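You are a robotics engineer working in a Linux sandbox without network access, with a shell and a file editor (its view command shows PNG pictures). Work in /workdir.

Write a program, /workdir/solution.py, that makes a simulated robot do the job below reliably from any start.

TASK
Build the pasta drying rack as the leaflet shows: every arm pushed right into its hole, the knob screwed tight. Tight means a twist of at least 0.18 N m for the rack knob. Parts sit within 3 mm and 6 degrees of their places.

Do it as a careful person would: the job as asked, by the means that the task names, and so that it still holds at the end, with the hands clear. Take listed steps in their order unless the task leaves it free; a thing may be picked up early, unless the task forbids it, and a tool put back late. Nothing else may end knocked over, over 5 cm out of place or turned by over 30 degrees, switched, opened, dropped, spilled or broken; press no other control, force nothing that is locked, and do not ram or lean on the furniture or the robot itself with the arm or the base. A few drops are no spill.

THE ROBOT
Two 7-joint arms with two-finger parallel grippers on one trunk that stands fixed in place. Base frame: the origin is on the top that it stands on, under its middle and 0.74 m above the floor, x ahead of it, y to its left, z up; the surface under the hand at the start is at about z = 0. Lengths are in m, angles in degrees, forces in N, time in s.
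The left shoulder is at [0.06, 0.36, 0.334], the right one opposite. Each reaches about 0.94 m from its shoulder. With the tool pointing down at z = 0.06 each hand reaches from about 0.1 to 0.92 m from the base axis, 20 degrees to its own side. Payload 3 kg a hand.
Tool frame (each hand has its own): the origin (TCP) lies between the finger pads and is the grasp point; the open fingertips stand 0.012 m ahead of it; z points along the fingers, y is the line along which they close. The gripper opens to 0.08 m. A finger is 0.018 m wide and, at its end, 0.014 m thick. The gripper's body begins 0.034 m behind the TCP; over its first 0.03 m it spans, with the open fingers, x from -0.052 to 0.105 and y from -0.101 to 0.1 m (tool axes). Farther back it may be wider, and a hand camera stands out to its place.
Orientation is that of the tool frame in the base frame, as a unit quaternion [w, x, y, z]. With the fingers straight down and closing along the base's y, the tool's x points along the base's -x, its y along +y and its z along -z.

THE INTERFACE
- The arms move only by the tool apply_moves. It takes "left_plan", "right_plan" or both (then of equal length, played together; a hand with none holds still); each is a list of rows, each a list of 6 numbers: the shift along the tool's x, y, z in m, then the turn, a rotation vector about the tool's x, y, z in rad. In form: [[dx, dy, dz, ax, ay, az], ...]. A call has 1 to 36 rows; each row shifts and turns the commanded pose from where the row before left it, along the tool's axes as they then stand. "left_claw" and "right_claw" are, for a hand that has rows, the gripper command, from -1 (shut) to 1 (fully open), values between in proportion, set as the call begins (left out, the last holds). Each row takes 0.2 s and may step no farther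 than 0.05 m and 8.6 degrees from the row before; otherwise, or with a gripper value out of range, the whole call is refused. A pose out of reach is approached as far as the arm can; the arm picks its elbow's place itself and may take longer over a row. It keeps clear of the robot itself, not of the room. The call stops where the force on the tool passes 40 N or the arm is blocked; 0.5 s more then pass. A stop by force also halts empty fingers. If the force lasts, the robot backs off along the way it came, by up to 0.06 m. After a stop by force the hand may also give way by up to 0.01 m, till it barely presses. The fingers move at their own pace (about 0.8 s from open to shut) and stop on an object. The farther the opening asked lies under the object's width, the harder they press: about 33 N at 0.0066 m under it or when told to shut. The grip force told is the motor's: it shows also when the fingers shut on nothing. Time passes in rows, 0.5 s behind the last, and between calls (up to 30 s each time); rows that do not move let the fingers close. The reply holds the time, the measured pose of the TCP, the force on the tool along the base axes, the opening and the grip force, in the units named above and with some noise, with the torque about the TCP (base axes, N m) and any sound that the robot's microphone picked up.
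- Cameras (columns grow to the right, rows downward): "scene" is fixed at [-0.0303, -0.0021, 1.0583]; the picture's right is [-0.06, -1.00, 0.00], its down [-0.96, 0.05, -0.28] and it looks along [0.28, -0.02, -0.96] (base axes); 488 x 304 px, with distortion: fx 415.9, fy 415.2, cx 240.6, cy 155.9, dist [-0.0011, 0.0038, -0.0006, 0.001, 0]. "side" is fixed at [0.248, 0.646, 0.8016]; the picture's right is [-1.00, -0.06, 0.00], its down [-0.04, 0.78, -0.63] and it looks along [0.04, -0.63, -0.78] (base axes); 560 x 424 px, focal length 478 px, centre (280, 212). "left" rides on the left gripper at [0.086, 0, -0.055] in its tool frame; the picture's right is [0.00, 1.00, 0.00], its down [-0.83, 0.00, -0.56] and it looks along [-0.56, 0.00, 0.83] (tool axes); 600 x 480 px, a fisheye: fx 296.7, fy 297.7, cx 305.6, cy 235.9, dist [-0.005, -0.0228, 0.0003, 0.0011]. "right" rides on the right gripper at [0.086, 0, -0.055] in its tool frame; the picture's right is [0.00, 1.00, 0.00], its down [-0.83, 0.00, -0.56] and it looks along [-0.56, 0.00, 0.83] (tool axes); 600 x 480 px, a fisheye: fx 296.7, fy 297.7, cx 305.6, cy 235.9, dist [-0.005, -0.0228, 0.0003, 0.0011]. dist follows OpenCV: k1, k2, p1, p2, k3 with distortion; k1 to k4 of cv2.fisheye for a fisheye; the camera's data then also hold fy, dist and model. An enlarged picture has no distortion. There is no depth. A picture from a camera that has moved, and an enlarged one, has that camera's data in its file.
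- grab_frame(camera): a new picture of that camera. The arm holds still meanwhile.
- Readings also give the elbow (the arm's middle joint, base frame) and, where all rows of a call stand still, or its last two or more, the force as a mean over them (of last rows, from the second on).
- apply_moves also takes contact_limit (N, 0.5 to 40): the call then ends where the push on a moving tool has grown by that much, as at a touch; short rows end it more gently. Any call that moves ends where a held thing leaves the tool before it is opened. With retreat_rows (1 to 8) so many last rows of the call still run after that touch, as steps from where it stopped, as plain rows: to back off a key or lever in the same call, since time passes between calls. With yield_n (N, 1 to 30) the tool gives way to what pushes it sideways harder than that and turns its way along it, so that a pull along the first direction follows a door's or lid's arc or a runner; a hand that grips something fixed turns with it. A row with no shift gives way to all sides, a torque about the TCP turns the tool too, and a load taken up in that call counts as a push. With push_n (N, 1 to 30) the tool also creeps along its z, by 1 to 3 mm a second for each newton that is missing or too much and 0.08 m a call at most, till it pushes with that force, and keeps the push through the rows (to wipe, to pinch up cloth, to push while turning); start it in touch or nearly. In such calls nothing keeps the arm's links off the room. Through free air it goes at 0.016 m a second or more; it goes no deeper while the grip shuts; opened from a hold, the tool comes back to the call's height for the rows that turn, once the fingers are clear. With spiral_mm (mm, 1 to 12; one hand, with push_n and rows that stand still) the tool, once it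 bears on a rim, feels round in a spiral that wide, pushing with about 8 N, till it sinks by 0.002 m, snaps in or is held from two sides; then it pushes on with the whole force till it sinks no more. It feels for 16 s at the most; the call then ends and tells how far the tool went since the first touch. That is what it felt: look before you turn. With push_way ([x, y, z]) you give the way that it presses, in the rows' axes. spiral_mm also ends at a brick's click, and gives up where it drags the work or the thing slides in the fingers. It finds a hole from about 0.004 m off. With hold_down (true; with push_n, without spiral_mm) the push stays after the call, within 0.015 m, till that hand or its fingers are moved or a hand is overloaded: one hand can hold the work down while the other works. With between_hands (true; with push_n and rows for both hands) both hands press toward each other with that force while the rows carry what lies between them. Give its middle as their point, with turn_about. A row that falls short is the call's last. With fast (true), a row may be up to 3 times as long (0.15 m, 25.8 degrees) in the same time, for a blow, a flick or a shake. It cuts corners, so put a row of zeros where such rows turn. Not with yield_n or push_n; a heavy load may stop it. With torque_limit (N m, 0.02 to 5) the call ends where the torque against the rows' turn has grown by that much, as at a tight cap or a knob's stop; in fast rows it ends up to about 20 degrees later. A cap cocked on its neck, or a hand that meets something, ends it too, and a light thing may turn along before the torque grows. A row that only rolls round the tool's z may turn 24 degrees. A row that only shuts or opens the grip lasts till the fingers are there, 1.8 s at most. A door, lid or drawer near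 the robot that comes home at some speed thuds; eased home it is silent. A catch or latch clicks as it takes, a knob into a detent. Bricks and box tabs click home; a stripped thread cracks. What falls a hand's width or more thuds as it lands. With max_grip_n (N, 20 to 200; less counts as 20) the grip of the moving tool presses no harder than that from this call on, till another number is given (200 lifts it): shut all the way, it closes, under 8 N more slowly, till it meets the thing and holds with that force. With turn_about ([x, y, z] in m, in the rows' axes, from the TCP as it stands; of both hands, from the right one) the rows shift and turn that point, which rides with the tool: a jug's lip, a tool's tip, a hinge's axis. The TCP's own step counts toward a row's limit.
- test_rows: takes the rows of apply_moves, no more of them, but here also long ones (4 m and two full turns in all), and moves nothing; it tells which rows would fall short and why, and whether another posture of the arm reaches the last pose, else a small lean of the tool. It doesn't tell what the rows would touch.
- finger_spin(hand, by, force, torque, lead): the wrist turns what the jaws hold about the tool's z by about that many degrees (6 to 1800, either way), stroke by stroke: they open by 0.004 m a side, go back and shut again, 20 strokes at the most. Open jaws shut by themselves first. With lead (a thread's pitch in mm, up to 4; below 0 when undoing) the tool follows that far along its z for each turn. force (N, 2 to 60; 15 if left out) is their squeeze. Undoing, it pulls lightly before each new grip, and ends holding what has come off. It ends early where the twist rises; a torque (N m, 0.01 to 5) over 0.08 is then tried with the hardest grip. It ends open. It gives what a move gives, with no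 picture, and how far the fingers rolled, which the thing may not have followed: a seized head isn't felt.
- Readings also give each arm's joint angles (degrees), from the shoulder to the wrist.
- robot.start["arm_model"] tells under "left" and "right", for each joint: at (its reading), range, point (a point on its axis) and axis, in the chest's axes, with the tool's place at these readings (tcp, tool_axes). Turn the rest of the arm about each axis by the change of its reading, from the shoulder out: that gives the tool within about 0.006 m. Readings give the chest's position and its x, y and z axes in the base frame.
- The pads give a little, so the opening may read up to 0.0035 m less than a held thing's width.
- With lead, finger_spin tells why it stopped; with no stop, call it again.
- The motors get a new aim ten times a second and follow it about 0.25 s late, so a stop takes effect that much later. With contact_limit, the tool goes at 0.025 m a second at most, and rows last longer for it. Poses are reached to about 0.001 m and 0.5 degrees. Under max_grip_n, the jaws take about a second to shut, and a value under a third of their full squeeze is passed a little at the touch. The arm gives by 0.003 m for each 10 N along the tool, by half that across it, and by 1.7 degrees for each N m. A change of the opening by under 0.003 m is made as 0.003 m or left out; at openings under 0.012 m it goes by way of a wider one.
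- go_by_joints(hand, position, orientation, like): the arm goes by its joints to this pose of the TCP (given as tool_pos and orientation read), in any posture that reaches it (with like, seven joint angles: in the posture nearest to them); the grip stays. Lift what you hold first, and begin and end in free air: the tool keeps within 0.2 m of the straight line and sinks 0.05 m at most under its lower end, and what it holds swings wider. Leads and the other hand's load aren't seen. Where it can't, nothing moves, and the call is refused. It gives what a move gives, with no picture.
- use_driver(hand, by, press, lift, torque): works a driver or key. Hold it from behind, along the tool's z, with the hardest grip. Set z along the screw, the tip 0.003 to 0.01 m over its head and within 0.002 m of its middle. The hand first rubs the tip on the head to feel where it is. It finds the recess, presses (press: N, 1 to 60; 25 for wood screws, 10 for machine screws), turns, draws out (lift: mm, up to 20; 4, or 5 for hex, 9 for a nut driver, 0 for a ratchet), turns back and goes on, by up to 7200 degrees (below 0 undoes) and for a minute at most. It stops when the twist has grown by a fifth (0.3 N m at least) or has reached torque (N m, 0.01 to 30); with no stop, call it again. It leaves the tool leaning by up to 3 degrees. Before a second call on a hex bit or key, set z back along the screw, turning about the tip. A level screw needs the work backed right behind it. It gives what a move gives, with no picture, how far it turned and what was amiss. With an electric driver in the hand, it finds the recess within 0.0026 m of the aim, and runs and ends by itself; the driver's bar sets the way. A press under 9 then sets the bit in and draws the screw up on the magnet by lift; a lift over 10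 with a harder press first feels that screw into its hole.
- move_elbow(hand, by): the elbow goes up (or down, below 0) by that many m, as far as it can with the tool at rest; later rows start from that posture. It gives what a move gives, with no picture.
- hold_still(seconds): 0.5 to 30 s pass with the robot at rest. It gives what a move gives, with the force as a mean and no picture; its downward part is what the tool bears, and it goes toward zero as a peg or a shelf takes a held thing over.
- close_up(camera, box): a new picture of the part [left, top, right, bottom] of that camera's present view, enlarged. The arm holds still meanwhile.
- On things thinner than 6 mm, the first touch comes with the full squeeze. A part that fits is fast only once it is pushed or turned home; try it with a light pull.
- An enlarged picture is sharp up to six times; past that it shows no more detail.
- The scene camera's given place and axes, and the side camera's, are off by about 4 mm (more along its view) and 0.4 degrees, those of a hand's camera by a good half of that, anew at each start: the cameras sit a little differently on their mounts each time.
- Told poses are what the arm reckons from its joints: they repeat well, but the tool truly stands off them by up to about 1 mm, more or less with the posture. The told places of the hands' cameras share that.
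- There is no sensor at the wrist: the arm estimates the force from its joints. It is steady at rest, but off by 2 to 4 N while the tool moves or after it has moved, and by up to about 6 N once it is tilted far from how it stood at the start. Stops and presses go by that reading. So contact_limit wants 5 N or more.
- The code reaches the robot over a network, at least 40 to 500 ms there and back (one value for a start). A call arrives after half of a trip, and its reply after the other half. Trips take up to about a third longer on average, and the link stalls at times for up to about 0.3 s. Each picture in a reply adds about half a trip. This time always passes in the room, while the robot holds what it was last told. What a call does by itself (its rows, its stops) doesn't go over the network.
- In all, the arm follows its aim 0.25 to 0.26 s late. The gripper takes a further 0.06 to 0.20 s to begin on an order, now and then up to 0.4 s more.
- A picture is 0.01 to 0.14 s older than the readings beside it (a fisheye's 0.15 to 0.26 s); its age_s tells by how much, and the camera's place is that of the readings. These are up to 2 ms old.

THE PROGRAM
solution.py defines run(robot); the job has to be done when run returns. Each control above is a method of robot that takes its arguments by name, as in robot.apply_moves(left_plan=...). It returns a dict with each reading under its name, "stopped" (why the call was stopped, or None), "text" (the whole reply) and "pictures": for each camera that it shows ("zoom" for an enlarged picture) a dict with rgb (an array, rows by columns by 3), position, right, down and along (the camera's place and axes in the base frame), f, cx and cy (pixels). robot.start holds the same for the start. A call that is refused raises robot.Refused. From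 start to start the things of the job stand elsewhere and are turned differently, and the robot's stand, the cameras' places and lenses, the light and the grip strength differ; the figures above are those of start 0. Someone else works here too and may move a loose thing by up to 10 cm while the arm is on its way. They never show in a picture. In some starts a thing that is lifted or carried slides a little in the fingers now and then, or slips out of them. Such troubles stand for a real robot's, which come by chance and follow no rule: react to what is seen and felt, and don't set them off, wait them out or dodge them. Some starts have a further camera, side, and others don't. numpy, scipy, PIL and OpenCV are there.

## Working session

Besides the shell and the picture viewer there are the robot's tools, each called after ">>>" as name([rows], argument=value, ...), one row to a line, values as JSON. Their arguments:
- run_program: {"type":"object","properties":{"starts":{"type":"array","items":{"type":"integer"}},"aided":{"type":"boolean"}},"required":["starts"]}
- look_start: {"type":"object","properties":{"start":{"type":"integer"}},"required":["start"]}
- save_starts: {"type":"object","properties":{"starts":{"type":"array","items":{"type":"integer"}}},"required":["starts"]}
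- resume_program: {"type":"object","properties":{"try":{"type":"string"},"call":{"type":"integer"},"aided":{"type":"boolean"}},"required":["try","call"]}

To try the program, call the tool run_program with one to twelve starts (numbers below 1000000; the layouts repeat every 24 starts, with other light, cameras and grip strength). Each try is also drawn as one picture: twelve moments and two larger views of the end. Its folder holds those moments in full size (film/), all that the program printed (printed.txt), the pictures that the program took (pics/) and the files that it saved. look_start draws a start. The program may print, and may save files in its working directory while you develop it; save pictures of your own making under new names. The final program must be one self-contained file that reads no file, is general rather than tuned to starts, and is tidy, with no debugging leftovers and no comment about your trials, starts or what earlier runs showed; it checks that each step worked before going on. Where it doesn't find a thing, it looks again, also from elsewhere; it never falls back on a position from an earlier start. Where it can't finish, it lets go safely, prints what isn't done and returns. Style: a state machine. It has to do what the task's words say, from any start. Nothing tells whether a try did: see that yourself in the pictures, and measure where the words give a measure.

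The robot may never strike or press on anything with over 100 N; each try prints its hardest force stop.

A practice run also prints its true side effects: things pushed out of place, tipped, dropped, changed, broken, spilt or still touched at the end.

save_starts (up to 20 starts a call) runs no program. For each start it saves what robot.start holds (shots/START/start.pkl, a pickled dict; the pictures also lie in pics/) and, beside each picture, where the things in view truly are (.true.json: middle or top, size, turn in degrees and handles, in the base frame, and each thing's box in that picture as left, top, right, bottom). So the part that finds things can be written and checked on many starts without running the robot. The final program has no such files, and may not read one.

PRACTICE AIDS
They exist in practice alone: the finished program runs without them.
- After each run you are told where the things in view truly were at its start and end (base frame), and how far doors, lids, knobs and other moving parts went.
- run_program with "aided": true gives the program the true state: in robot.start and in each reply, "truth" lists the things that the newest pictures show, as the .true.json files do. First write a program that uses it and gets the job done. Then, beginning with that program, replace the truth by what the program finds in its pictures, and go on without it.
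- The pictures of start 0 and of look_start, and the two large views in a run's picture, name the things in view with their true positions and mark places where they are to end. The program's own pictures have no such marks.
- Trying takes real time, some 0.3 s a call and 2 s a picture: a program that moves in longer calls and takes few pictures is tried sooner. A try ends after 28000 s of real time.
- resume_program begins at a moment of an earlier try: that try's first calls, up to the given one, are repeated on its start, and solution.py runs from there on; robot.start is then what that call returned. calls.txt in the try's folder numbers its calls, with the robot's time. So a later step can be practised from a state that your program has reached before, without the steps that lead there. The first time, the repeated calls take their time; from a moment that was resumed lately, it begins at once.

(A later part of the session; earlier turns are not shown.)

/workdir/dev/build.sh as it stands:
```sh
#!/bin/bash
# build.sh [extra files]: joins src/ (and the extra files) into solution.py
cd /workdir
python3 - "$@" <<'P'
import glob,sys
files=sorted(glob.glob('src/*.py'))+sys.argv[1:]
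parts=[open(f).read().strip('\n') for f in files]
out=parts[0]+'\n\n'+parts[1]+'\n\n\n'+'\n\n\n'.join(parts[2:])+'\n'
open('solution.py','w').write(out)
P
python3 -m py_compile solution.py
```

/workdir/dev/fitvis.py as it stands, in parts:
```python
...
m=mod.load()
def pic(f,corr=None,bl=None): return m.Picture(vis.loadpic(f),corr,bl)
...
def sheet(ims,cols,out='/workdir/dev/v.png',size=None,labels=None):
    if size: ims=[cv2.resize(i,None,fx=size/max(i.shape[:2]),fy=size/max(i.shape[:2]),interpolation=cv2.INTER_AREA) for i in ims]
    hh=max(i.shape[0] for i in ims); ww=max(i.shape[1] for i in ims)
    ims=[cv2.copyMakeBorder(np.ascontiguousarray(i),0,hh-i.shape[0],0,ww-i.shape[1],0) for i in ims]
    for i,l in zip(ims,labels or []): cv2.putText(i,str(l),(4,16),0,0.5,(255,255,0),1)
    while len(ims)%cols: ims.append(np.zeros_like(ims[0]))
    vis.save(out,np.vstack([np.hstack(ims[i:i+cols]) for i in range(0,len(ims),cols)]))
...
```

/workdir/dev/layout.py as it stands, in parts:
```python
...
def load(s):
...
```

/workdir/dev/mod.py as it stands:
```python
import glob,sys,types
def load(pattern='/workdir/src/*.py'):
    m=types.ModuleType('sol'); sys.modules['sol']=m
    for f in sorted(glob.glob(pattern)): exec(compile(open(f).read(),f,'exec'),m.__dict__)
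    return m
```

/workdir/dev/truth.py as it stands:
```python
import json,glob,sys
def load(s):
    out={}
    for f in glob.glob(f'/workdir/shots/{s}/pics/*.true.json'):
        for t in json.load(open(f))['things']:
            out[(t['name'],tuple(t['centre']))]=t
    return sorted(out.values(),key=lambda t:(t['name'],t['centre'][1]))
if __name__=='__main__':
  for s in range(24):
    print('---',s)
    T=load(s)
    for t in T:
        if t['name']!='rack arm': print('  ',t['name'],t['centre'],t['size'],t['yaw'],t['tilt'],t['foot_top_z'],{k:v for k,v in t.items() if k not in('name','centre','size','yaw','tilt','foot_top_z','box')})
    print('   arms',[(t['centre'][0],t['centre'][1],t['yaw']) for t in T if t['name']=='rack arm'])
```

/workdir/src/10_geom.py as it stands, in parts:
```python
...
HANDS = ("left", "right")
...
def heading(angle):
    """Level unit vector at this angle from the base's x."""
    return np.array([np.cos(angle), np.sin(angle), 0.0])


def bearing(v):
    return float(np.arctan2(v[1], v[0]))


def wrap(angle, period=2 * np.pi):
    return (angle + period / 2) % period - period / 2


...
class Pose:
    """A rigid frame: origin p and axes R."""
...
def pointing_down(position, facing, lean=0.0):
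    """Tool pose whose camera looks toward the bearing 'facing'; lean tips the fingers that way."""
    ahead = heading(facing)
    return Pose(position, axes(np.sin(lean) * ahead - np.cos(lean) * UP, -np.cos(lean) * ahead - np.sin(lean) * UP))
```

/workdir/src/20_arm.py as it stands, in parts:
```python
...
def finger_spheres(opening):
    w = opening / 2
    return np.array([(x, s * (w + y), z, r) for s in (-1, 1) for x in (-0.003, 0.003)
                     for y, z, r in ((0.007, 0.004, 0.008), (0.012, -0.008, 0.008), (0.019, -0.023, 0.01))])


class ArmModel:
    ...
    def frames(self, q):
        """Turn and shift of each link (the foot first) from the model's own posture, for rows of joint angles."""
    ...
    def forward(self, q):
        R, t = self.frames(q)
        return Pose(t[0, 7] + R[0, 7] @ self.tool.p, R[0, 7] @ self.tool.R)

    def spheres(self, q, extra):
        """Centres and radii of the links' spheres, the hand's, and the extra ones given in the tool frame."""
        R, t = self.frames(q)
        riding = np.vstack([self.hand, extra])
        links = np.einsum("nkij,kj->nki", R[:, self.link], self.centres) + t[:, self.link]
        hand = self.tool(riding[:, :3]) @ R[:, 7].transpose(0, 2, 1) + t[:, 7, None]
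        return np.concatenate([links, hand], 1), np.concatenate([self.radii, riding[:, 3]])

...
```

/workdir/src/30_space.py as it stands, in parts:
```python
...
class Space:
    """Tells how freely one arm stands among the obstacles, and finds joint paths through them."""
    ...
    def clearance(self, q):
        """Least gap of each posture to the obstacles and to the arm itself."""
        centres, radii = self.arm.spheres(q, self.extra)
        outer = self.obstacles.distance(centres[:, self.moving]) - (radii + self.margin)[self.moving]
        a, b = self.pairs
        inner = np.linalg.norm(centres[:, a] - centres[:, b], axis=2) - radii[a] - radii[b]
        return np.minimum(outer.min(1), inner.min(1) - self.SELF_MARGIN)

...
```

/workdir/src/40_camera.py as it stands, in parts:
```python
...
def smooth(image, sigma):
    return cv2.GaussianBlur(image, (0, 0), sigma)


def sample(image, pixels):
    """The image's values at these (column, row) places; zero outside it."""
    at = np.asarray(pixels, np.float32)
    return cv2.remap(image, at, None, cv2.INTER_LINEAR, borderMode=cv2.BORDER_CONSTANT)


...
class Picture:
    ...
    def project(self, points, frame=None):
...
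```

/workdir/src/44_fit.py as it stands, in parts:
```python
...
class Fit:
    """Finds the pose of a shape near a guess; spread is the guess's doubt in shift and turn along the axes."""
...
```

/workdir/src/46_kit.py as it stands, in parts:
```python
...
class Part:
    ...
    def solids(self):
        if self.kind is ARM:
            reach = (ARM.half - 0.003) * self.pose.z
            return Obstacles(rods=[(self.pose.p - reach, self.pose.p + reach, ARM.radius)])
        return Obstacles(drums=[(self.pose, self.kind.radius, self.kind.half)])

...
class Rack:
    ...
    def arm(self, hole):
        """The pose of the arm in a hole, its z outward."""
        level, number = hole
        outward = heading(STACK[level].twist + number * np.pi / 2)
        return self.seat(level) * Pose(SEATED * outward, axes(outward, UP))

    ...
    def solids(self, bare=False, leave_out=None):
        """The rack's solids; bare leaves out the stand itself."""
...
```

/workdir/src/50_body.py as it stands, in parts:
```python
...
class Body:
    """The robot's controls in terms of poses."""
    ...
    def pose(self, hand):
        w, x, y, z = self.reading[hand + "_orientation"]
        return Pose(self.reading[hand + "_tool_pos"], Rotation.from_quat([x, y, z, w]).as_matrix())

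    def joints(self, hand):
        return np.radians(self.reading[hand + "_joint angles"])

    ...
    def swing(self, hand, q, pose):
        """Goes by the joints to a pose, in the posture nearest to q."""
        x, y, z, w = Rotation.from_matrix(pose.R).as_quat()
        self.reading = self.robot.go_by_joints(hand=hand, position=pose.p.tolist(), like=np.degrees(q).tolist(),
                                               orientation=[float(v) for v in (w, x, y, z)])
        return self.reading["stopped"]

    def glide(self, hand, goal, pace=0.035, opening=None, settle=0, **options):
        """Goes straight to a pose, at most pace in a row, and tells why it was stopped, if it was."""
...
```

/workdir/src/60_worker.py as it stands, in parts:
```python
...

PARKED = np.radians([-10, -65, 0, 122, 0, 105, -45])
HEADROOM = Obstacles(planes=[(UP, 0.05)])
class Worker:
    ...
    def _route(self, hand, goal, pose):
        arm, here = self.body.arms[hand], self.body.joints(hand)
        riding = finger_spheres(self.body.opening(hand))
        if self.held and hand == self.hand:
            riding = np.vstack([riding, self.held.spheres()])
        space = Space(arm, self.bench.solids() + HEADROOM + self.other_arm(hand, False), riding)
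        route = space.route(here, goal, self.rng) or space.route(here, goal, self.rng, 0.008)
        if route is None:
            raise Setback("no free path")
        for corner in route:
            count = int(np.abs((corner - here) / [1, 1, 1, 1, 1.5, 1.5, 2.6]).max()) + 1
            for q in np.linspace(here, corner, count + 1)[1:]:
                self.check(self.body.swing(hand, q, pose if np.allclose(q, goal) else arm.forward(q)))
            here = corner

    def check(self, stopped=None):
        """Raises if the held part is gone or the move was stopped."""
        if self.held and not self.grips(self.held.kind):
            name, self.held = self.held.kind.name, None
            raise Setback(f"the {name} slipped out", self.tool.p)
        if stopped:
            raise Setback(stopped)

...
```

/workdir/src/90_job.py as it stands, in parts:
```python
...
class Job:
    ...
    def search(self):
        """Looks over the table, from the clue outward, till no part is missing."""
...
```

>>> run_program(starts=[19])

```text
start 19: the program ran to its end; ended at 58 s after 38 calls; force stops 0; side effects: none; picture: runs/018_start19/film.png
truly, at the start (base frame, m): pasta rack stand middle [0.29, -0.016, 0.141], turned -179.0 degrees; green rack hub middle [0.146, 0.134, 0.013], turned 118.0 degrees; rack arm middle [0.39, 0.34, 0.024], turned 0.0 degrees; rack arm middle [0.396, -0.234, 0.024], turned 2.0 degrees; rack arm middle [0.39, 0.3, 0.024], turned 0.0 degrees; rack arm middle [0.397, -0.273, 0.024], turned 2.0 degrees; rack spacer middle [0.251, -0.23, 0.019], turned -111.0 degrees; white rack hub middle [0.248, 0.33, 0.021], turned -60.0 degrees; rack arm middle [0.39, 0.26, 0.024], turned 0.0 degrees; rack arm middle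 [0.398, -0.313, 0.024], turned 2.0 degrees; rack arm middle [0.39, 0.22, 0.024], turned 0.0 degrees; rack arm middle [0.4, -0.353, 0.024], turned 2.0 degrees; rack spacer middle [0.361, -0.192, 0.016], turned 17.0 degrees; red rack hub middle [0.248, 0.24, 0.021], turned -30.0 degrees; rack arm middle [0.39, 0.18, 0.024], turned 0.0 degrees; rack arm middle [0.401, -0.393, 0.024], turned 2.0 degrees
truly, at the end (base frame, m): pasta rack stand middle [0.29, -0.016, 0.141], turned -179.0 degrees; green rack hub middle [0.146, 0.134, 0.013], turned 118.0 degrees; rack arm middle [0.39, 0.34, 0.024], turned 0.0 degrees; rack arm middle [0.396, -0.234, 0.024], turned 2.0 degrees; rack arm middle [0.39, 0.3, 0.024], turned 0.0 degrees; rack arm middle [0.397, -0.273, 0.024], turned 2.0 degrees; rack spacer middle [0.251, -0.23, 0.019], turned -111.0 degrees; white rack hub middle [0.248, 0.33, 0.021], turned -60.0 degrees; rack arm middle [0.39, 0.26, 0.024], turned 0.0 degrees; rack arm middle [0.398, -0.313, 0.024], turned 2.0 degrees; rack arm middle [0.39, 0.22, 0.024], turned 0.0 degrees; rack arm middle [0.4, -0.353, 0.024], turned 2.0 degrees; rack spacer middle [0.361, -0.192, 0.016], turned 17.0 degrees; red rack hub middle [0.248, 0.24, 0.021], turned -30.0 degrees; rack arm middle [0.39, 0.18, 0.024], turned 0.0 degrees; rack arm middle [0.401, -0.393, 0.024], turned 2.0 degrees
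 [  0. -55.   0. 132.  -0.  90.  -0.] None 1.9
ok  [  0. -50.   0. 125.   0.  75.   0.] [ 0.4   -0.36   0.644] [ 0.5   -0.    -0.866] [ -0. -50.   0. 125.  -0.  75.   0.] None 1.6
ok  [  0. -40.   0. 115.   0.  75.   0.] [ 0.449 -0.36   0.673] [ 0.5    0.    -0.866] [  0. -40.  -0. 115.  -0.  75.  -0.] None 1.8
ok  [  0. -60.   0. 140.   0.  80.   0.] [ 0.345 -0.36   0.547] [ 0.342 -0.    -0.94 ] [  0. -60.   0. 140.   0.  80.   0.] None 1.5
REF [  0. -70.   0. 140.   0.  70.   0.] [ 0.324 -0.36   0.626] [ 0.643 -0.    -0.766] it found no way there; nothing moved
ok  [  0. -60.   0. 125.   0.  65.   0.] [ 0.356 -0.36   0.735] [ 0.766  0.    -0.643] [  0. -60.   0. 125.   0.  65.  -0.] None 2.7
ok  [-10. -50.   0. 140.   0.  90. -45.] [ 0.339 -0.409  0.476] [ 0. -0. -1.] [ -9. -50.  -1. 140.  -1.  90. -44.] None 2.9
ok  [-40. -50.   0. 140.   0.  90.   0.] [ 0.277 -0.542  0.476] [ 0. -0. -1.] [-39. -50.  -1. 140.  -0.  90.   1.] None 2.3
REF [  0. -80.   0. 150.   0.  70.   0.] [ 0.296 -0.36   0.577] [ 0.643 -0.    -0.766] it found no way there; nothing moved
left [  2.9 -44.1  -2.2 145.   -1.6  79.1   1.6]
REF [-10. -65.   0. 122.   0. 105. -45.] [0.231 0.39  0.651] [ 0.304  0.054 -0.951] it found no way there; nothing moved
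REF [  0. -65.   0. 122.   0. 105.   0.] [0.233 0.36  0.651] [ 0.309 -0.    -0.951] it found no way there; nothing moved
ok  [  0. -55.   0. 132.   0.  90.   0.] [0.336 0.36  0.568] [ 0.225 -0.    -0.974] [  0. -55.   0. 132.  -0.  90.   0.] None 2.3
ok  [  0. -50.   0. 125.   0.  75.   0.] [0.4   0.36  0.644] [ 0.5    0.    -0.866] [  0. -50.  -0. 125.  -0.  75.   0.] None 1.6
ok  [  0. -40.   0. 115.   0.  75.   0.] [0.449 0.36  0.673] [ 0.5    0.    -0.866] [  1. -40.  -1. 115.  -1.  75.   0.] None 1.9
ok  [  0. -60.   0. 140.   0.  80.   0.] [0.345 0.36  0.547] [ 0.342  0.    -0.94 ] [  0. -60.   0. 140.  -0.  80.   0.] None 1.4
REF [  0. -70.   0. 140.   0.  70.   0.] [0.324 0.36  0.626] [ 0.643  0.    -0.766] it found no way there; nothing moved
ok  [  0. -60.   0. 125.   0.  65.   0.] [0.356 0.36  0.735] [ 0.766  0.    -0.643] [  0. -60.   0. 125.   0.  65.  -0.] None 1.8
ok  [-10. -50.   0. 140.   0.  90. -45.] [0.339 0.409 0.476] [-0. -0. -1.] [ -9. -50.  -1. 140.  -0.  90. -44.] None 2.1
ok  [-40. -50.   0. 140.   0.  90.   0.] [0.277 0.542 0.476] [-0. -0. -1.] [-39. -50.  -1. 140.  -0.  90.   1.] None 2.2
REF [  0. -80.   0. 150.   0.  70.   0.] [0.296 0.36  0.577] [ 0.643 -0.    -0.766] it found no way there; nothing moved
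```

```bash
cd /workdir && cat > dev/t_park.py <<'E'
def run(robot):
    np.set_printoptions(precision=2,suppress=True,linewidth=200)
    b=Body(robot); f=open('log.txt','w')
    for hand, side in zip(HANDS, (1, -1)):
        b.glide(hand, pointing_down((0.38, 0.36 * side, 0.42), 0), settle=2)
    for hand in ('left',):
        A=b.arms[hand]; q0=b.joints(hand); p0=b.pose(hand)
        for q in ([0,-62,0,140,0,100,0],[0,-66,0,150,0,100,0],[-45,-70,0,140,0,110,0],[-45,-80,0,150,0,110,0],[-80,-80,0,150,0,110,0],[45,-70,0,150,0,100,0],[45,-80,0,150,0,110,0],[60,-65,0,160,0,85,0],[20,-66,40,155,20,85,0],[0,-20,0,135,0,60,-200],[0,-20,0,135,0,60,110],[0,-20,0,172,0,55,0],[0,20,0,100,0,40,0],[0,-20,60,135,0,60,0],[60,-20,-60,135,0,60,0],[0,-20,0,135,100,60,0],[0,-20,0,135,0,-10,0]):
            q=np.radians(q); P=A.forward(q); t=b.reading['time']; c,r=A.spheres(q,np.zeros((0,4))); xm=(c[0,:,0]-r).min()
            try:
                st=b.swing(hand,q,P); print('ok ',np.degrees(q),P.p,round(xm,2),np.degrees(b.joints(hand)-q).round(),st,round(b.reading['time']-t,1),file=f)
                b.swing(hand,q0,p0)
            except robot.Refused as e: print('REF',np.degrees(q),P.p,round(xm,2),e,file=f)
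E
dev/build.sh dev/t_park.py
```

```text
(no output)
```

>>> run_program(starts=[19])

```text
start 19: the program ran to its end; ended at 96 s after 36 calls; force stops 2, the hardest at 48 N; side effects: none; picture: runs/019_start19/film.png
truly, at the start (base frame, m): pasta rack stand middle [0.29, -0.016, 0.141], turned -179.0 degrees; green rack hub middle [0.146, 0.134, 0.013], turned 118.0 degrees; rack arm middle [0.39, 0.34, 0.024], turned 0.0 degrees; rack arm middle [0.396, -0.234, 0.024], turned 2.0 degrees; rack arm middle [0.39, 0.3, 0.024], turned 0.0 degrees; rack arm middle [0.397, -0.273, 0.024], turned 2.0 degrees; rack spacer middle [0.251, -0.23, 0.019], turned -111.0 degrees; white rack hub middle [0.248, 0.33, 0.021], turned -60.0 degrees; rack arm middle [0.39, 0.26, 0.024], turned 0.0 degrees; rack arm middle [0.398, -0.313, 0.024], turned 2.0 degrees; rack arm middle [0.39, 0.22, 0.024], turned 0.0 degrees; rack arm middle [0.4, -0.353, 0.024], turned 2.0 degrees; rack spacer middle [0.361, -0.192, 0.016], turned 17.0 degrees; red rack hub middle [0.248, 0.24, 0.021], turned -30.0 degrees; rack arm middle [0.39, 0.18, 0.024], turned 0.0 degrees; rack arm middle [0.401, -0.393, 0.024], turned 2.0 degrees
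truly, at the end (base frame, m): pasta rack stand middle [0.251, -0.082, 0.141], turned 176.0 degrees; green rack hub middle [0.146, 0.134, 0.013], turned 118.0 degrees; rack arm middle [0.39, 0.34, 0.024], turned 0.0 degrees; rack arm middle [0.396, -0.234, 0.024], turned 2.0 degrees; rack arm middle [0.39, 0.3, 0.024], turned 0.0 degrees; rack arm middle [0.397, -0.273, 0.024], turned 2.0 degrees; rack spacer middle [0.251, -0.23, 0.019], turned -111.0 degrees; white rack hub middle [0.248, 0.33, 0.021], turned -60.0 degrees; rack arm middle [0.39, 0.26, 0.024], turned 0.0 degrees; rack arm middle [0.398, -0.313, 0.024], turned 2.0 degrees; rack arm middle [0.39, 0.22, 0.024], turned 0.0 degrees; rack arm middle [0.4, -0.353, 0.024], turned 2.0 degrees; rack spacer middle [0.361, -0.192, 0.016], turned 17.0 degrees; red rack hub middle [0.248, 0.24, 0.021], turned -30.0 degrees; rack arm middle [0.39, 0.18, 0.024], turned 0.0 degrees; rack arm middle [0.401, -0.393, 0.024], turned 2.0 degrees
```

```bash
cd /workdir && cat runs/019_start19/log.txt
```

```text
ok  [  0. -62.   0. 140.   0. 100.   0.] [0.27 0.36 0.51] -0.24 [ 0. -0.  0.  0. -0. -0.  0.] None 1.6
ok  [  0. -66.   0. 150.   0. 100.   0.] [0.25 0.36 0.45] -0.26 [ 0. -0. -0.  0. -0.  0.  0.] None 1.6
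ok  [-45. -70.   0. 140.   0. 110.   0.] [0.17 0.47 0.52] -0.23 [ 1. -0. -1.  0. -0.  0.  1.] None 2.3
ok  [-45. -80.   0. 150.   0. 110.   0.] [0.15 0.45 0.47] -0.25 [ 1. -0. -1.  0. -0. -0.  1.] None 2.3
ok  [-80. -80.   0. 150.   0. 110.   0.] [0.08 0.48 0.47] -0.1 [ 0. -0. -0.  0. -0. -0.  0.] None 3.3
ok  [ 45. -70.   0. 150.   0. 100.   0.] [0.19 0.23 0.46] -0.23 [ 1.  0. -0.  0. -0. -0.  1.] None 2.2
ok  [ 45. -80.   0. 150.   0. 110.   0.] [0.15 0.27 0.47] -0.25 [-0. -0.  0.  0. -0. -0.  0.] None 2.2
ok  [ 60. -65.   0. 160.   0.  85.   0.] [0.17 0.16 0.38] -0.17 [-1.  0.  1.  0.  1.  0. -1.] None 2.6
ok  [ 20. -66.  40. 155.  20.  85.   0.] [0.19 0.12 0.36] -0.29 [ 2.  1. -1.  0. -1. -1.  2.] None 2.1
ok  [   0.  -20.    0.  135.    0.   60. -200.] [0.52 0.36 0.37] -0.1 [ 3.  0. -2. -0. -1.  0.  1.] None 5.7
ok  [  0. -20.   0. 135.   0.  60. 110.] [0.52 0.36 0.37] -0.1 [-2.  0.  2. -0.  1.  0. -0.] None 3.5
ok  [  0. -20.   0. 172.   0.  55.   0.] [0.27 0.36 0.13] -0.1 [ 0.  0.  0. -0. -0.  0.  0.] None 1.8
ok  [  0.  20.   0. 100.   0.  40.   0.] [0.77 0.36 0.32] -0.1 [  2. -11.  -3.   8.   0.   8.  -0.] stopped (left hand): the force on the tool passed its limit at 46 N (the readings are from after the stop); the commanded pose is now the measured one 2.5
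ok  [  0. -20.  60. 135.   0.  60.   0.] [ 0.31 -0.02  0.3 ] -0.11 [ 2.  1. -4. -2.  0.  3. -1.] stopped (left hand): the force on the tool passed its limit at 48 N (the readings are from after the stop); the commanded pose is now the measured one 2.8
ok  [ 60. -20. -60. 135.   0.  60.   0.] [0.52 0.34 0.3 ] -0.1 [-3.  2.  3. -0.  2.  0. -1.] None 2.6
ok  [  0. -20.   0. 135. 100.  60.   0.] [0.59 0.23 0.52] -0.1 [ 2.  0. -2.  0. -0. -1. -0.] None 3.3
ok  [  0. -20.   0. 135.   0. -10.   0.] [0.64 0.36 0.6 ] -0.1 [ 0.  0. -1.  0. -3. -0.  2.] None 3.1
```

```bash
cd /workdir && python3 - <<'E'
def sub(f,a,b):
    s=open(f).read(); assert a in s,(f,a); open(f,'w').write(s.replace(a,b))
sub('src/60_worker.py','PARKED = np.radians([-10, -65, 0, 122, 0, 105, -45])','PARKED = np.radians([-22, -72, 0, 144, 0, 110, -68])')
sub('src/60_worker.py','''            for q in np.linspace(here, corner, count + 1)[1:]:
                self.check(self.body.swing(hand, q, pose if np.allclose(q, goal) else arm.forward(q)))
            here = corner
''','''            for q in np.linspace(here, corner, count + 1)[1:]:
                try:
                    self.check(self.body.swing(hand, q, pose if np.allclose(q, goal) else arm.forward(q)))
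                except self.body.robot.Refused:
                    for step in np.linspace(here, q, 5)[1:]:
                        self.check(self.body.glide(hand, arm.forward(step)))
                here = q
''')
E
cat > /tmp/t12.py <<'E'
from layout import *
b,room,rack,parts=load(0); a=b.arms['right']
room.solids.planes[2]=(m.heading(np.pi/2),-0.575)
for h in m.HANDS:
  a=b.arms[h]; sp=m.Space(a,room.solids,m.finger_spheres(0.08))
  for q7 in (-112,-68,-45,0,22,68):
    q=m.PARKED.copy(); q[6]=np.radians(q7); print(h,q7,sp.clearance(q), a.forward(q).p, a.forward(q).x)
E
./py /tmp/t12.py
```

```text
left -112 [0.0863] [0.1947 0.4146 0.4974] [-0.0007  0.9999 -0.0133]
left -68 [0.0863] [0.1947 0.4146 0.4974] [-0.6948  0.7191  0.013 ]
left -45 [0.093] [0.1947 0.4146 0.4974] [-0.9203  0.3905  0.0246]
left 0 [0.1104] [0.1946 0.4146 0.4974] [-0.9264 -0.3748  0.035 ]
left 22 [0.1003] [0.1946 0.4145 0.4974] [-0.7185 -0.6948  0.0325]
left 68 [0.0862] [0.1947 0.4145 0.4974] [ 0.0007 -0.9999  0.0133]
right -112 [0.0479] [ 0.1951 -0.4143  0.4974] [ 0.0002 -0.9999 -0.0132]
right -68 [0.0631] [ 0.1951 -0.4143  0.4974] [-0.6942 -0.7197  0.0131]
right -45 [0.0607] [ 0.1951 -0.4143  0.4974] [-0.92   -0.3912  0.0248]
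right 0 [0.0601] [ 0.195  -0.4143  0.4974] [-0.9268  0.374   0.0351]
right 22 [0.0631] [ 0.195  -0.4143  0.4974] [-0.7191  0.6942  0.0325]
right 68 [0.083] [ 0.195  -0.4143  0.4974] [-0.0002  0.9999  0.0132]
```

```bash
cd /workdir && sed -i 's/144, 0, 110, -68\]/144, 0, 110, -22]/' src/60_worker.py && dev/build.sh dev/hook.py
```

```text
(no output)
```

>>> run_program(starts=[19], aided=true)

```text
start 19: the program ran to its end; ended at 113 s after 70 calls; force stops 0; side effects: rack spacer2 is still touched; picture: runs/020_start19/film.png
truly, at the start (base frame, m): pasta rack stand middle [0.29, -0.016, 0.141], turned -179.0 degrees; green rack hub middle [0.146, 0.134, 0.013], turned 118.0 degrees; rack arm middle [0.39, 0.34, 0.024], turned 0.0 degrees; rack arm middle [0.396, -0.234, 0.024], turned 2.0 degrees; rack arm middle [0.39, 0.3, 0.024], turned 0.0 degrees; rack arm middle [0.397, -0.273, 0.024], turned 2.0 degrees; rack spacer middle [0.251, -0.23, 0.019], turned -111.0 degrees; white rack hub middle [0.248, 0.33, 0.021], turned -60.0 degrees; rack arm middle [0.39, 0.26, 0.024], turned 0.0 degrees; rack arm middle [0.398, -0.313, 0.024], turned 2.0 degrees; rack arm middle [0.39, 0.22, 0.024], turned 0.0 degrees; rack arm middle [0.4, -0.353, 0.024], turned 2.0 degrees; rack spacer middle [0.361, -0.192, 0.016], turned 17.0 degrees; red rack hub middle [0.248, 0.24, 0.021], turned -30.0 degrees; rack arm middle [0.39, 0.18, 0.024], turned 0.0 degrees; rack arm middle [0.401, -0.393, 0.024], turned 2.0 degrees
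truly, at the end (base frame, m): pasta rack stand middle [0.29, -0.016, 0.141], turned -179.0 degrees; green rack hub middle [0.146, 0.134, 0.013], turned 118.0 degrees; rack arm middle [0.39, 0.34, 0.024], turned 0.0 degrees; rack arm middle [0.396, -0.234, 0.024], turned 2.0 degrees; rack arm middle [0.39, 0.3, 0.024], turned 0.0 degrees; rack arm middle [0.397, -0.273, 0.024], turned 2.0 degrees; rack spacer middle [0.251, -0.23, 0.019], turned -111.0 degrees; white rack hub middle [0.248, 0.33, 0.021], turned -60.0 degrees; rack arm middle [0.39, 0.26, 0.024], turned 0.0 degrees; rack arm middle [0.398, -0.313, 0.024], turned 2.0 degrees; rack arm middle [0.39, 0.22, 0.024], turned 0.0 degrees; rack arm middle [0.4, -0.353, 0.024], turned 2.0 degrees; rack spacer middle [0.376, -0.177, 0.089], turned 17.0 degrees; red rack hub middle [0.248, 0.24, 0.021], turned -30.0 degrees; rack arm middle [0.39, 0.18, 0.024], turned 0.0 degrees; rack arm middle [0.401, -0.393, 0.024], turned 2.0 degrees
there is no bare spot
```

```bash
cd /workdir && cut -c1-260 runs/020_start19/log.txt | head -90
```

```text
    9    7.1 c6 SURVEY -> FIND_STAND 0.745 -0.685 0.600 (np.float64(0.5200000000000004), np.float64(-0.21999999999999928), np.float64(0.13000000000000098))
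   12    7.1 c8   fit find_stand q0.86 s0.80 p[286.6, -15.8, 1.0] d[-0.4, 0.3, 1.0] [0.1, 0.0, -0.0] yaw-0.0 true ack stand [-3.4, 0.2, -140.0] yaw -179.0 tilt 0
   12    7.1 c8 FIND_STAND -> CALIBRATE 
   19   15.3 c11   at left 0.95 [287.2, -15.8, 360.1] dq 2.0
   22   15.3 c13   fit calibrate q0.80 s1.00 p[293.7, -14.4, 1.4] d[7.1, 1.4, 1.4] [0.2, -0.1, -0.0] yaw-0.0 true ack stand [3.7, 1.6, -139.6] yaw -179.0 tilt 0
   22   15.3 c13   fit calibrate q0.79 s1.00 p[293.7, -14.4, 1.4] d[0.0, -0.0, -0.0] [0.0, -0.0, 0.5] yaw-2.0 true ack stand [3.7, 1.6, -139.6] yaw -179.0 tilt 0
   26   20.8 c15   at left 0.96 [285.8, -15.8, 360.7] dq 3.0
   28   20.8 c17   fit calibrate q0.83 s1.00 p[288.6, -11.6, 1.4] d[2.0, 4.2, 1.4] [0.1, 0.2, -0.0] yaw0.0 true ack stand [-1.4, 4.4, -139.6] yaw -179.0 tilt 0
   29   20.8 c17   fit calibrate q0.81 s1.00 p[288.6, -11.6, 1.4] d[0.0, -0.0, -0.0] [0.0, 0.0, 0.1] yaw-2.4 true ack stand [-1.4, 4.4, -139.6] yaw -179.0 tilt 0
   33   26.1 c19   at left 0.96 [286.8, -15.6, 360.1] dq 2.0
   36   26.1 c21   fit calibrate q0.85 s1.00 p[284.6, -15.7, 1.1] d[-2.0, 0.1, 1.1] [-0.1, 0.2, -0.0] yaw-0.0 true ack stand [-5.4, 0.3, -139.9] yaw -179.0 tilt 0
   36   26.1 c21   fit calibrate q0.81 s1.00 p[284.6, -15.7, 1.2] d[-0.0, 0.0, 0.0] [-0.0, -0.0, -0.5] yaw2.0 true ack stand [-5.4, 0.3, -139.8] yaw -179.0 tilt 0
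   45   37.2 c26   at right 0.93 [286.9, -16.5, 359.2] dq 1.0
   48   37.2 c28   fit calibrate q0.88 s1.00 p[291.2, -18.0, -1.4] d[4.6, -2.2, -1.4] [0.2, 0.3, -0.0] yaw0.0 true ack stand [1.2, -2.0, -142.4] yaw -179.0 tilt 0
   48   37.2 c28   fit calibrate q0.85 s1.00 p[291.2, -17.9, -1.3] d[0.0, 0.1, 0.0] [-0.0, -0.0, -0.9] yaw-0.9 true ack stand [1.2, -1.9, -142.3] yaw -179.0 tilt 0
   52   42.5 c30   at right 0.96 [287.1, -16.0, 359.7] dq 1.0
   55   42.5 c32   fit calibrate q0.84 s1.00 p[292.0, -16.1, -1.4] d[5.4, -0.3, -1.4] [-0.2, 0.2, -0.0] yaw-0.0 true ack stand [2.0, -0.1, -142.4] yaw -179.0 tilt 0
   55   42.5 c32   fit calibrate q0.78 s1.00 p[292.0, -16.0, -1.4] d[-0.0, 0.0, -0.0] [0.0, -0.0, -0.1] yaw-2.6 true ack stand [2.0, -0.0, -142.4] yaw -179.0 tilt 0
   58   47.8 c34   at right 0.96 [286.5, -15.6, 360.2] dq 1.0
   61   47.8 c36   fit calibrate q0.80 s1.00 p[290.2, -14.9, -1.4] d[3.6, 0.9, -1.4] [-0.3, -0.3, 0.0] yaw0.0 true ack stand [0.2, 1.1, -142.4] yaw -179.0 tilt 0
   61   47.8 c36   fit calibrate q0.80 s1.00 p[290.2, -14.9, -1.4] d[-0.0, 0.0, -0.0] [0.0, -0.0, -0.8] yaw-3.3 true ack stand [0.2, 1.1, -142.4] yaw -179.0 tilt 0
   64   47.8 c38   fit measure_stand q0.80 s1.00 p[290.4, -16.7, -0.2] d[3.8, -0.9, -0.2] [0.0, -0.0, -0.1] yaw-2.3 true ack stand [0.4, -0.7, -141.2] yaw -179.0 tilt 0
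   64   47.8 c38 CALIBRATE -> SEARCH {'left': ([-2.1, 1.6, 3.0], [-0.2, 0.01, 0.09]), 'right': ([1.2, -2.9, -2.9], [-0.35, -0.01, -0.05])} yaw -2.3
   67   53.3 c40   at right 0.84 [254.7, 70.6, 390.6] dq 3.0
   77   60.5 c43   at right 0.93 [339.2, -155.4, 389.8] dq 0.0
   85   66.5 c46   at right 0.93 [480.0, -204.9, 389.8] dq 1.0
   92   71.9 c49   at right 0.88 [479.9, -15.1, 390.0] dq 1.0
  100   77.6 c52   at right 0.84 [325.2, 189.7, 390.6] dq 0.0
  108   83.6 c55   at right 0.61 [149.9, 36.0, 389.8] dq 1.0
  115   89.1 c58   at right 0.88 [135.3, -119.9, 390.6] dq 1.0
  124   95.5 c61   at right 0.93 [325.3, -309.4, 390.3] dq 0.0
  128   95.5 c62 SEARCH -> MOVE_STAND arm(0.390,0.141,25,q1.34) spa(0.251,-0.231,17,q1.35) arm(0.400,-0.314,25,q1.18) arm(0.397,-0.234,23,q1.04) spa(0.361,-0.193,16,q1.28) arm(0.478,-0.270,18,q0.88) arm(0.390,0.180,23,q1.36) arm(0.384,0.226,9,q1.14) red(0.249,
  129   95.5 c62 MOVE_STAND -> CHOOSE 
  130   95.5 c62 CHOOSE -> PICK spacer [360.7, -192.7, 16.1] right SET_DOWN None score 0.70 q[31.0, 5.0, 1.0, 151.0, -6.0, 39.0, -91.0]
  137  104.7 c64   at right 0.70 [374.7, -172.9, 98.0] dq 2.0
  138  104.7 c65   fit measure q0.60 s1.00 p[362.5, -192.6, 17.8] d[1.9, -0.6, 1.5] [0.8, 1.7, -0.0] yaw-4.0 true ck spacer [1.5, -0.6, 1.8] yaw 17.0 tilt 28
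  141  108.6 c67   feel left -0.2 F [1.0, 0.2, 1.6] off [0.4, 0.4, -0.4]
  143  110.0 c68   shut 0.0286
  147  112.2 c70   fit measure_grip q0.59 s0.89 p[377.0, -177.8, 90.3] d[-0.6, -0.2, 0.0] [-0.4, 1.2, 0.2] yaw-3.7 true ck spacer [1.0, -0.8, 1.3] yaw 17.0 tilt 27
  147  112.2 c70 PICK -> SET_DOWN 
  148  112.2 c70 SETBACK set_down there is no bare spot
  148  112.2 c70 RECOVER -> FINISH 
  148  112.2 c70 FINISH -> END 
```

```bash
cd /workdir && grep SEARCH runs/020_start19/log.txt | tail -1 | cut -c200-; cat > dev/show.py <<'E'
from fitvis import *
import sys,glob
d=sys.argv[1]; size=int(sys.argv[2]); ims=[];L=[]
for a in sys.argv[3:]:
    for f in sorted(glob.glob(f'/workdir/runs/{d}/{a}')):
        im=cv2.imread(f)[...,::-1]
        parts=[im[:,k:k+600] for k in range(0,im.shape[1],600)] if f.endswith('jpg') and '/f0' in f or '/f1' in f else [im]
        ims+=parts; L+=[f.split('/')[-1][:22]]*len(parts)
sheet(ims,min(len(ims),max(1,1500//size)),size=size,labels=L)
E
ls runs/020_start19/pics | head -50 | tr '\n' ' '; ./py dev/show.py 020_start19 500 'f0013*' 'f0065*' 'f0070*' 'bare.png' 'f0038*'
```

```text
arm(0.390,0.180,23,q1.36) arm(0.384,0.226,9,q1.14) red(0.249,0.239,23,q1.46) gre(0.146,0.133,15,q1.38) whi(0.249,0.329,24,q0.99) arm(0.391,0.219,23,q1.31) arm(0.391,0.339,23,q1.25) arm(0.391,0.299,23,q1.25) arm(0.391,0.260,23,q1.18) arm(0.359,0.342,14,q0.90) arm(0.398,0.260,6,q1.13) kno(0.232,-0.429,23,q1.14) arm(0.401,-0.354,23,q1.19) arm(0.402,-0.394,24,q1.11) arm(0.404,-0.434,23,q1.07) arm(0.399,-0.274,24,q1.16) arm(0.409,-0.354,7,q1.04)
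000_left.json 000_left.png 000_right.json 000_right.png 000_scene.json 000_scene.png 000_side.json 000_side.png 006_left.json 006_left.png 007_right.json 007_right.png 008_left.json 008_left.png 009_zoom.json 009_zoom.png 014_zoom.json 014_zoom.png 015_zoom.json 015_zoom.png 019_zoom.json 019_zoom.png 020_zoom.json 020_zoom.png 024_zoom.json 024_zoom.png 025_zoom.json 025_zoom.png 033_zoom.json 033_zoom.png 034_zoom.json 034_zoom.png 038_zoom.json 038_zoom.png 039_zoom.json 039_zoom.png 043_zoom.json 043_zoom.png 044_zoom.json 044_zoom.png 045_zoom.json 045_zoom.png 046_zoom.json 046_zoom.png 050_zoom.json 050_zoom.png 054_zoom.json 054_zoom.png 058_zoom.json 058_zoom.png 
```

View /workdir/dev/v.png

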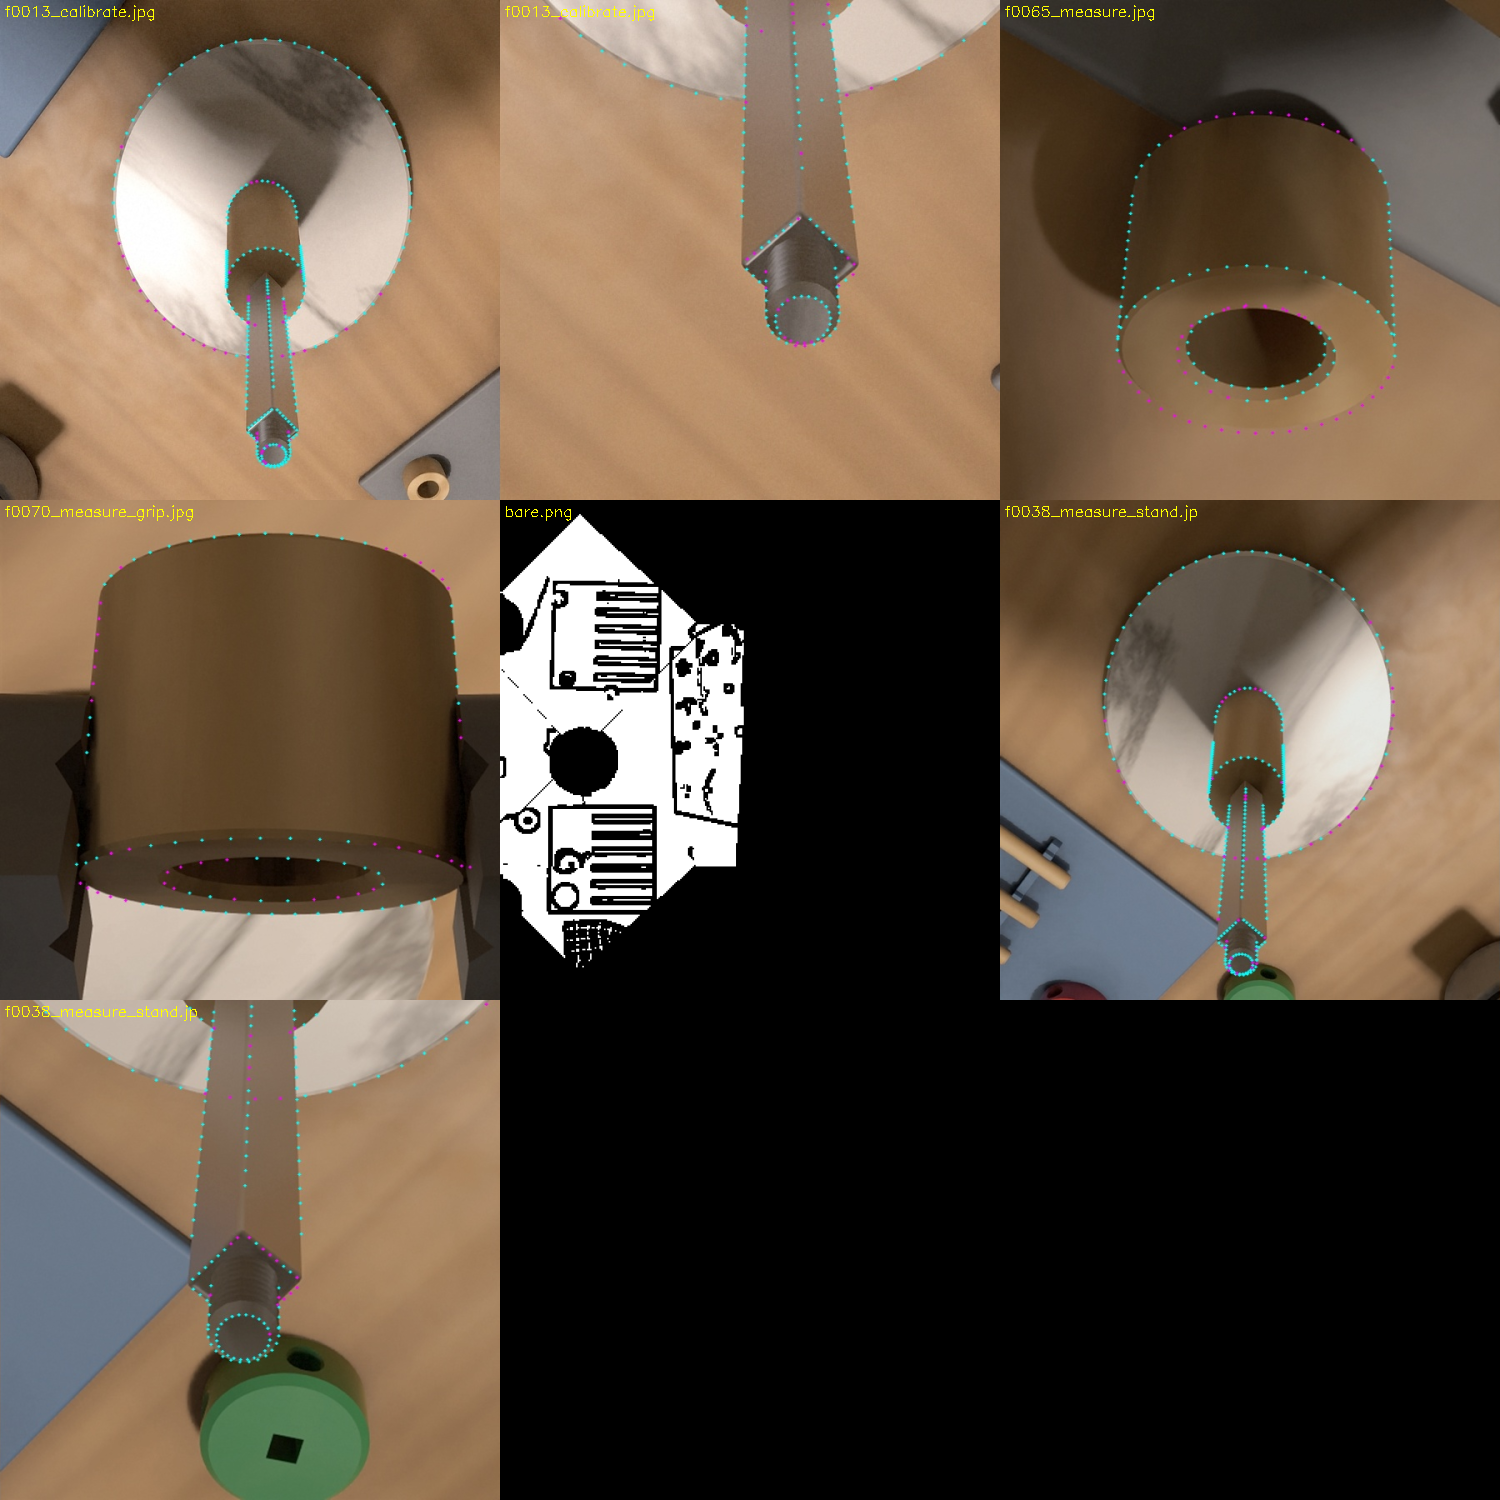

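```bash
cd /workdir && cat > /tmp/t14.py <<'E'
from fitvis import *
import sys
def widths(p,pose):
    eye=p.frame.p; b=m.bearing(eye-pose.p); side=m.heading(b+np.pi/2); out=[]
    zs=np.linspace(0.20,0.262,40); off=np.linspace(-0.009,0.009,361)
    pts=pose.p+zs[:,None,None]*m.UP+off[None,:,None]*side
    px=p.project(pts); ok=p.frames(pts).all(1)
    prof=m.sample(m.smooth(p.rgb.astype(np.float32),0.8),px)[ok]
    g=np.linalg.norm(np.gradient(prof,axis=1),axis=2).mean(0)
    return np.degrees(b),off,g,ok.sum()
import matplotlib; matplotlib.use('Agg'); import matplotlib.pyplot as plt
fig,ax=plt.subplots(6,1,figsize=(10,8))
for k,(a,c) in enumerate([(14,15),(19,20),(24,25),(33,34),(38,39),(43,44)]):
    P=[pic(f'/workdir/runs/020_start19/pics/{n:03d}_zoom.png') for n in (a,c)]
    f=m.Fit(P,m.ROUND_STAND,m.Pose((0.29,-0.016,0)),(0.007,0.007,0.005,0.005,0.005,0)).search()
    pose=m.Pose(f.pose(0.25*m.UP)-0.25*m.UP)
    b,off,g,n=widths(P[1],pose); phi=m.wrap(b-1,90)
    ax[k].plot(off*1e3,g); ax[k].set_ylabel(f'{phi:.0f}')
    for s in (-1,1):
      for t in (-1,1):
        r=np.radians(phi); ax[k].axvline(5*(s*np.cos(r)+t*np.sin(r)),c='r',lw=.5)
plt.savefig('/workdir/dev/v.png')
E
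./py /tmp/t14.py
```

```text
Traceback (most recent call last):
  File "/tmp/t14.py", line 11, in <module>
    import matplotlib; matplotlib.use('Agg'); import matplotlib.pyplot as plt
    ^^^^^^^^^^^^^^^^^
ModuleNotFoundError: No module named 'matplotlib'
```

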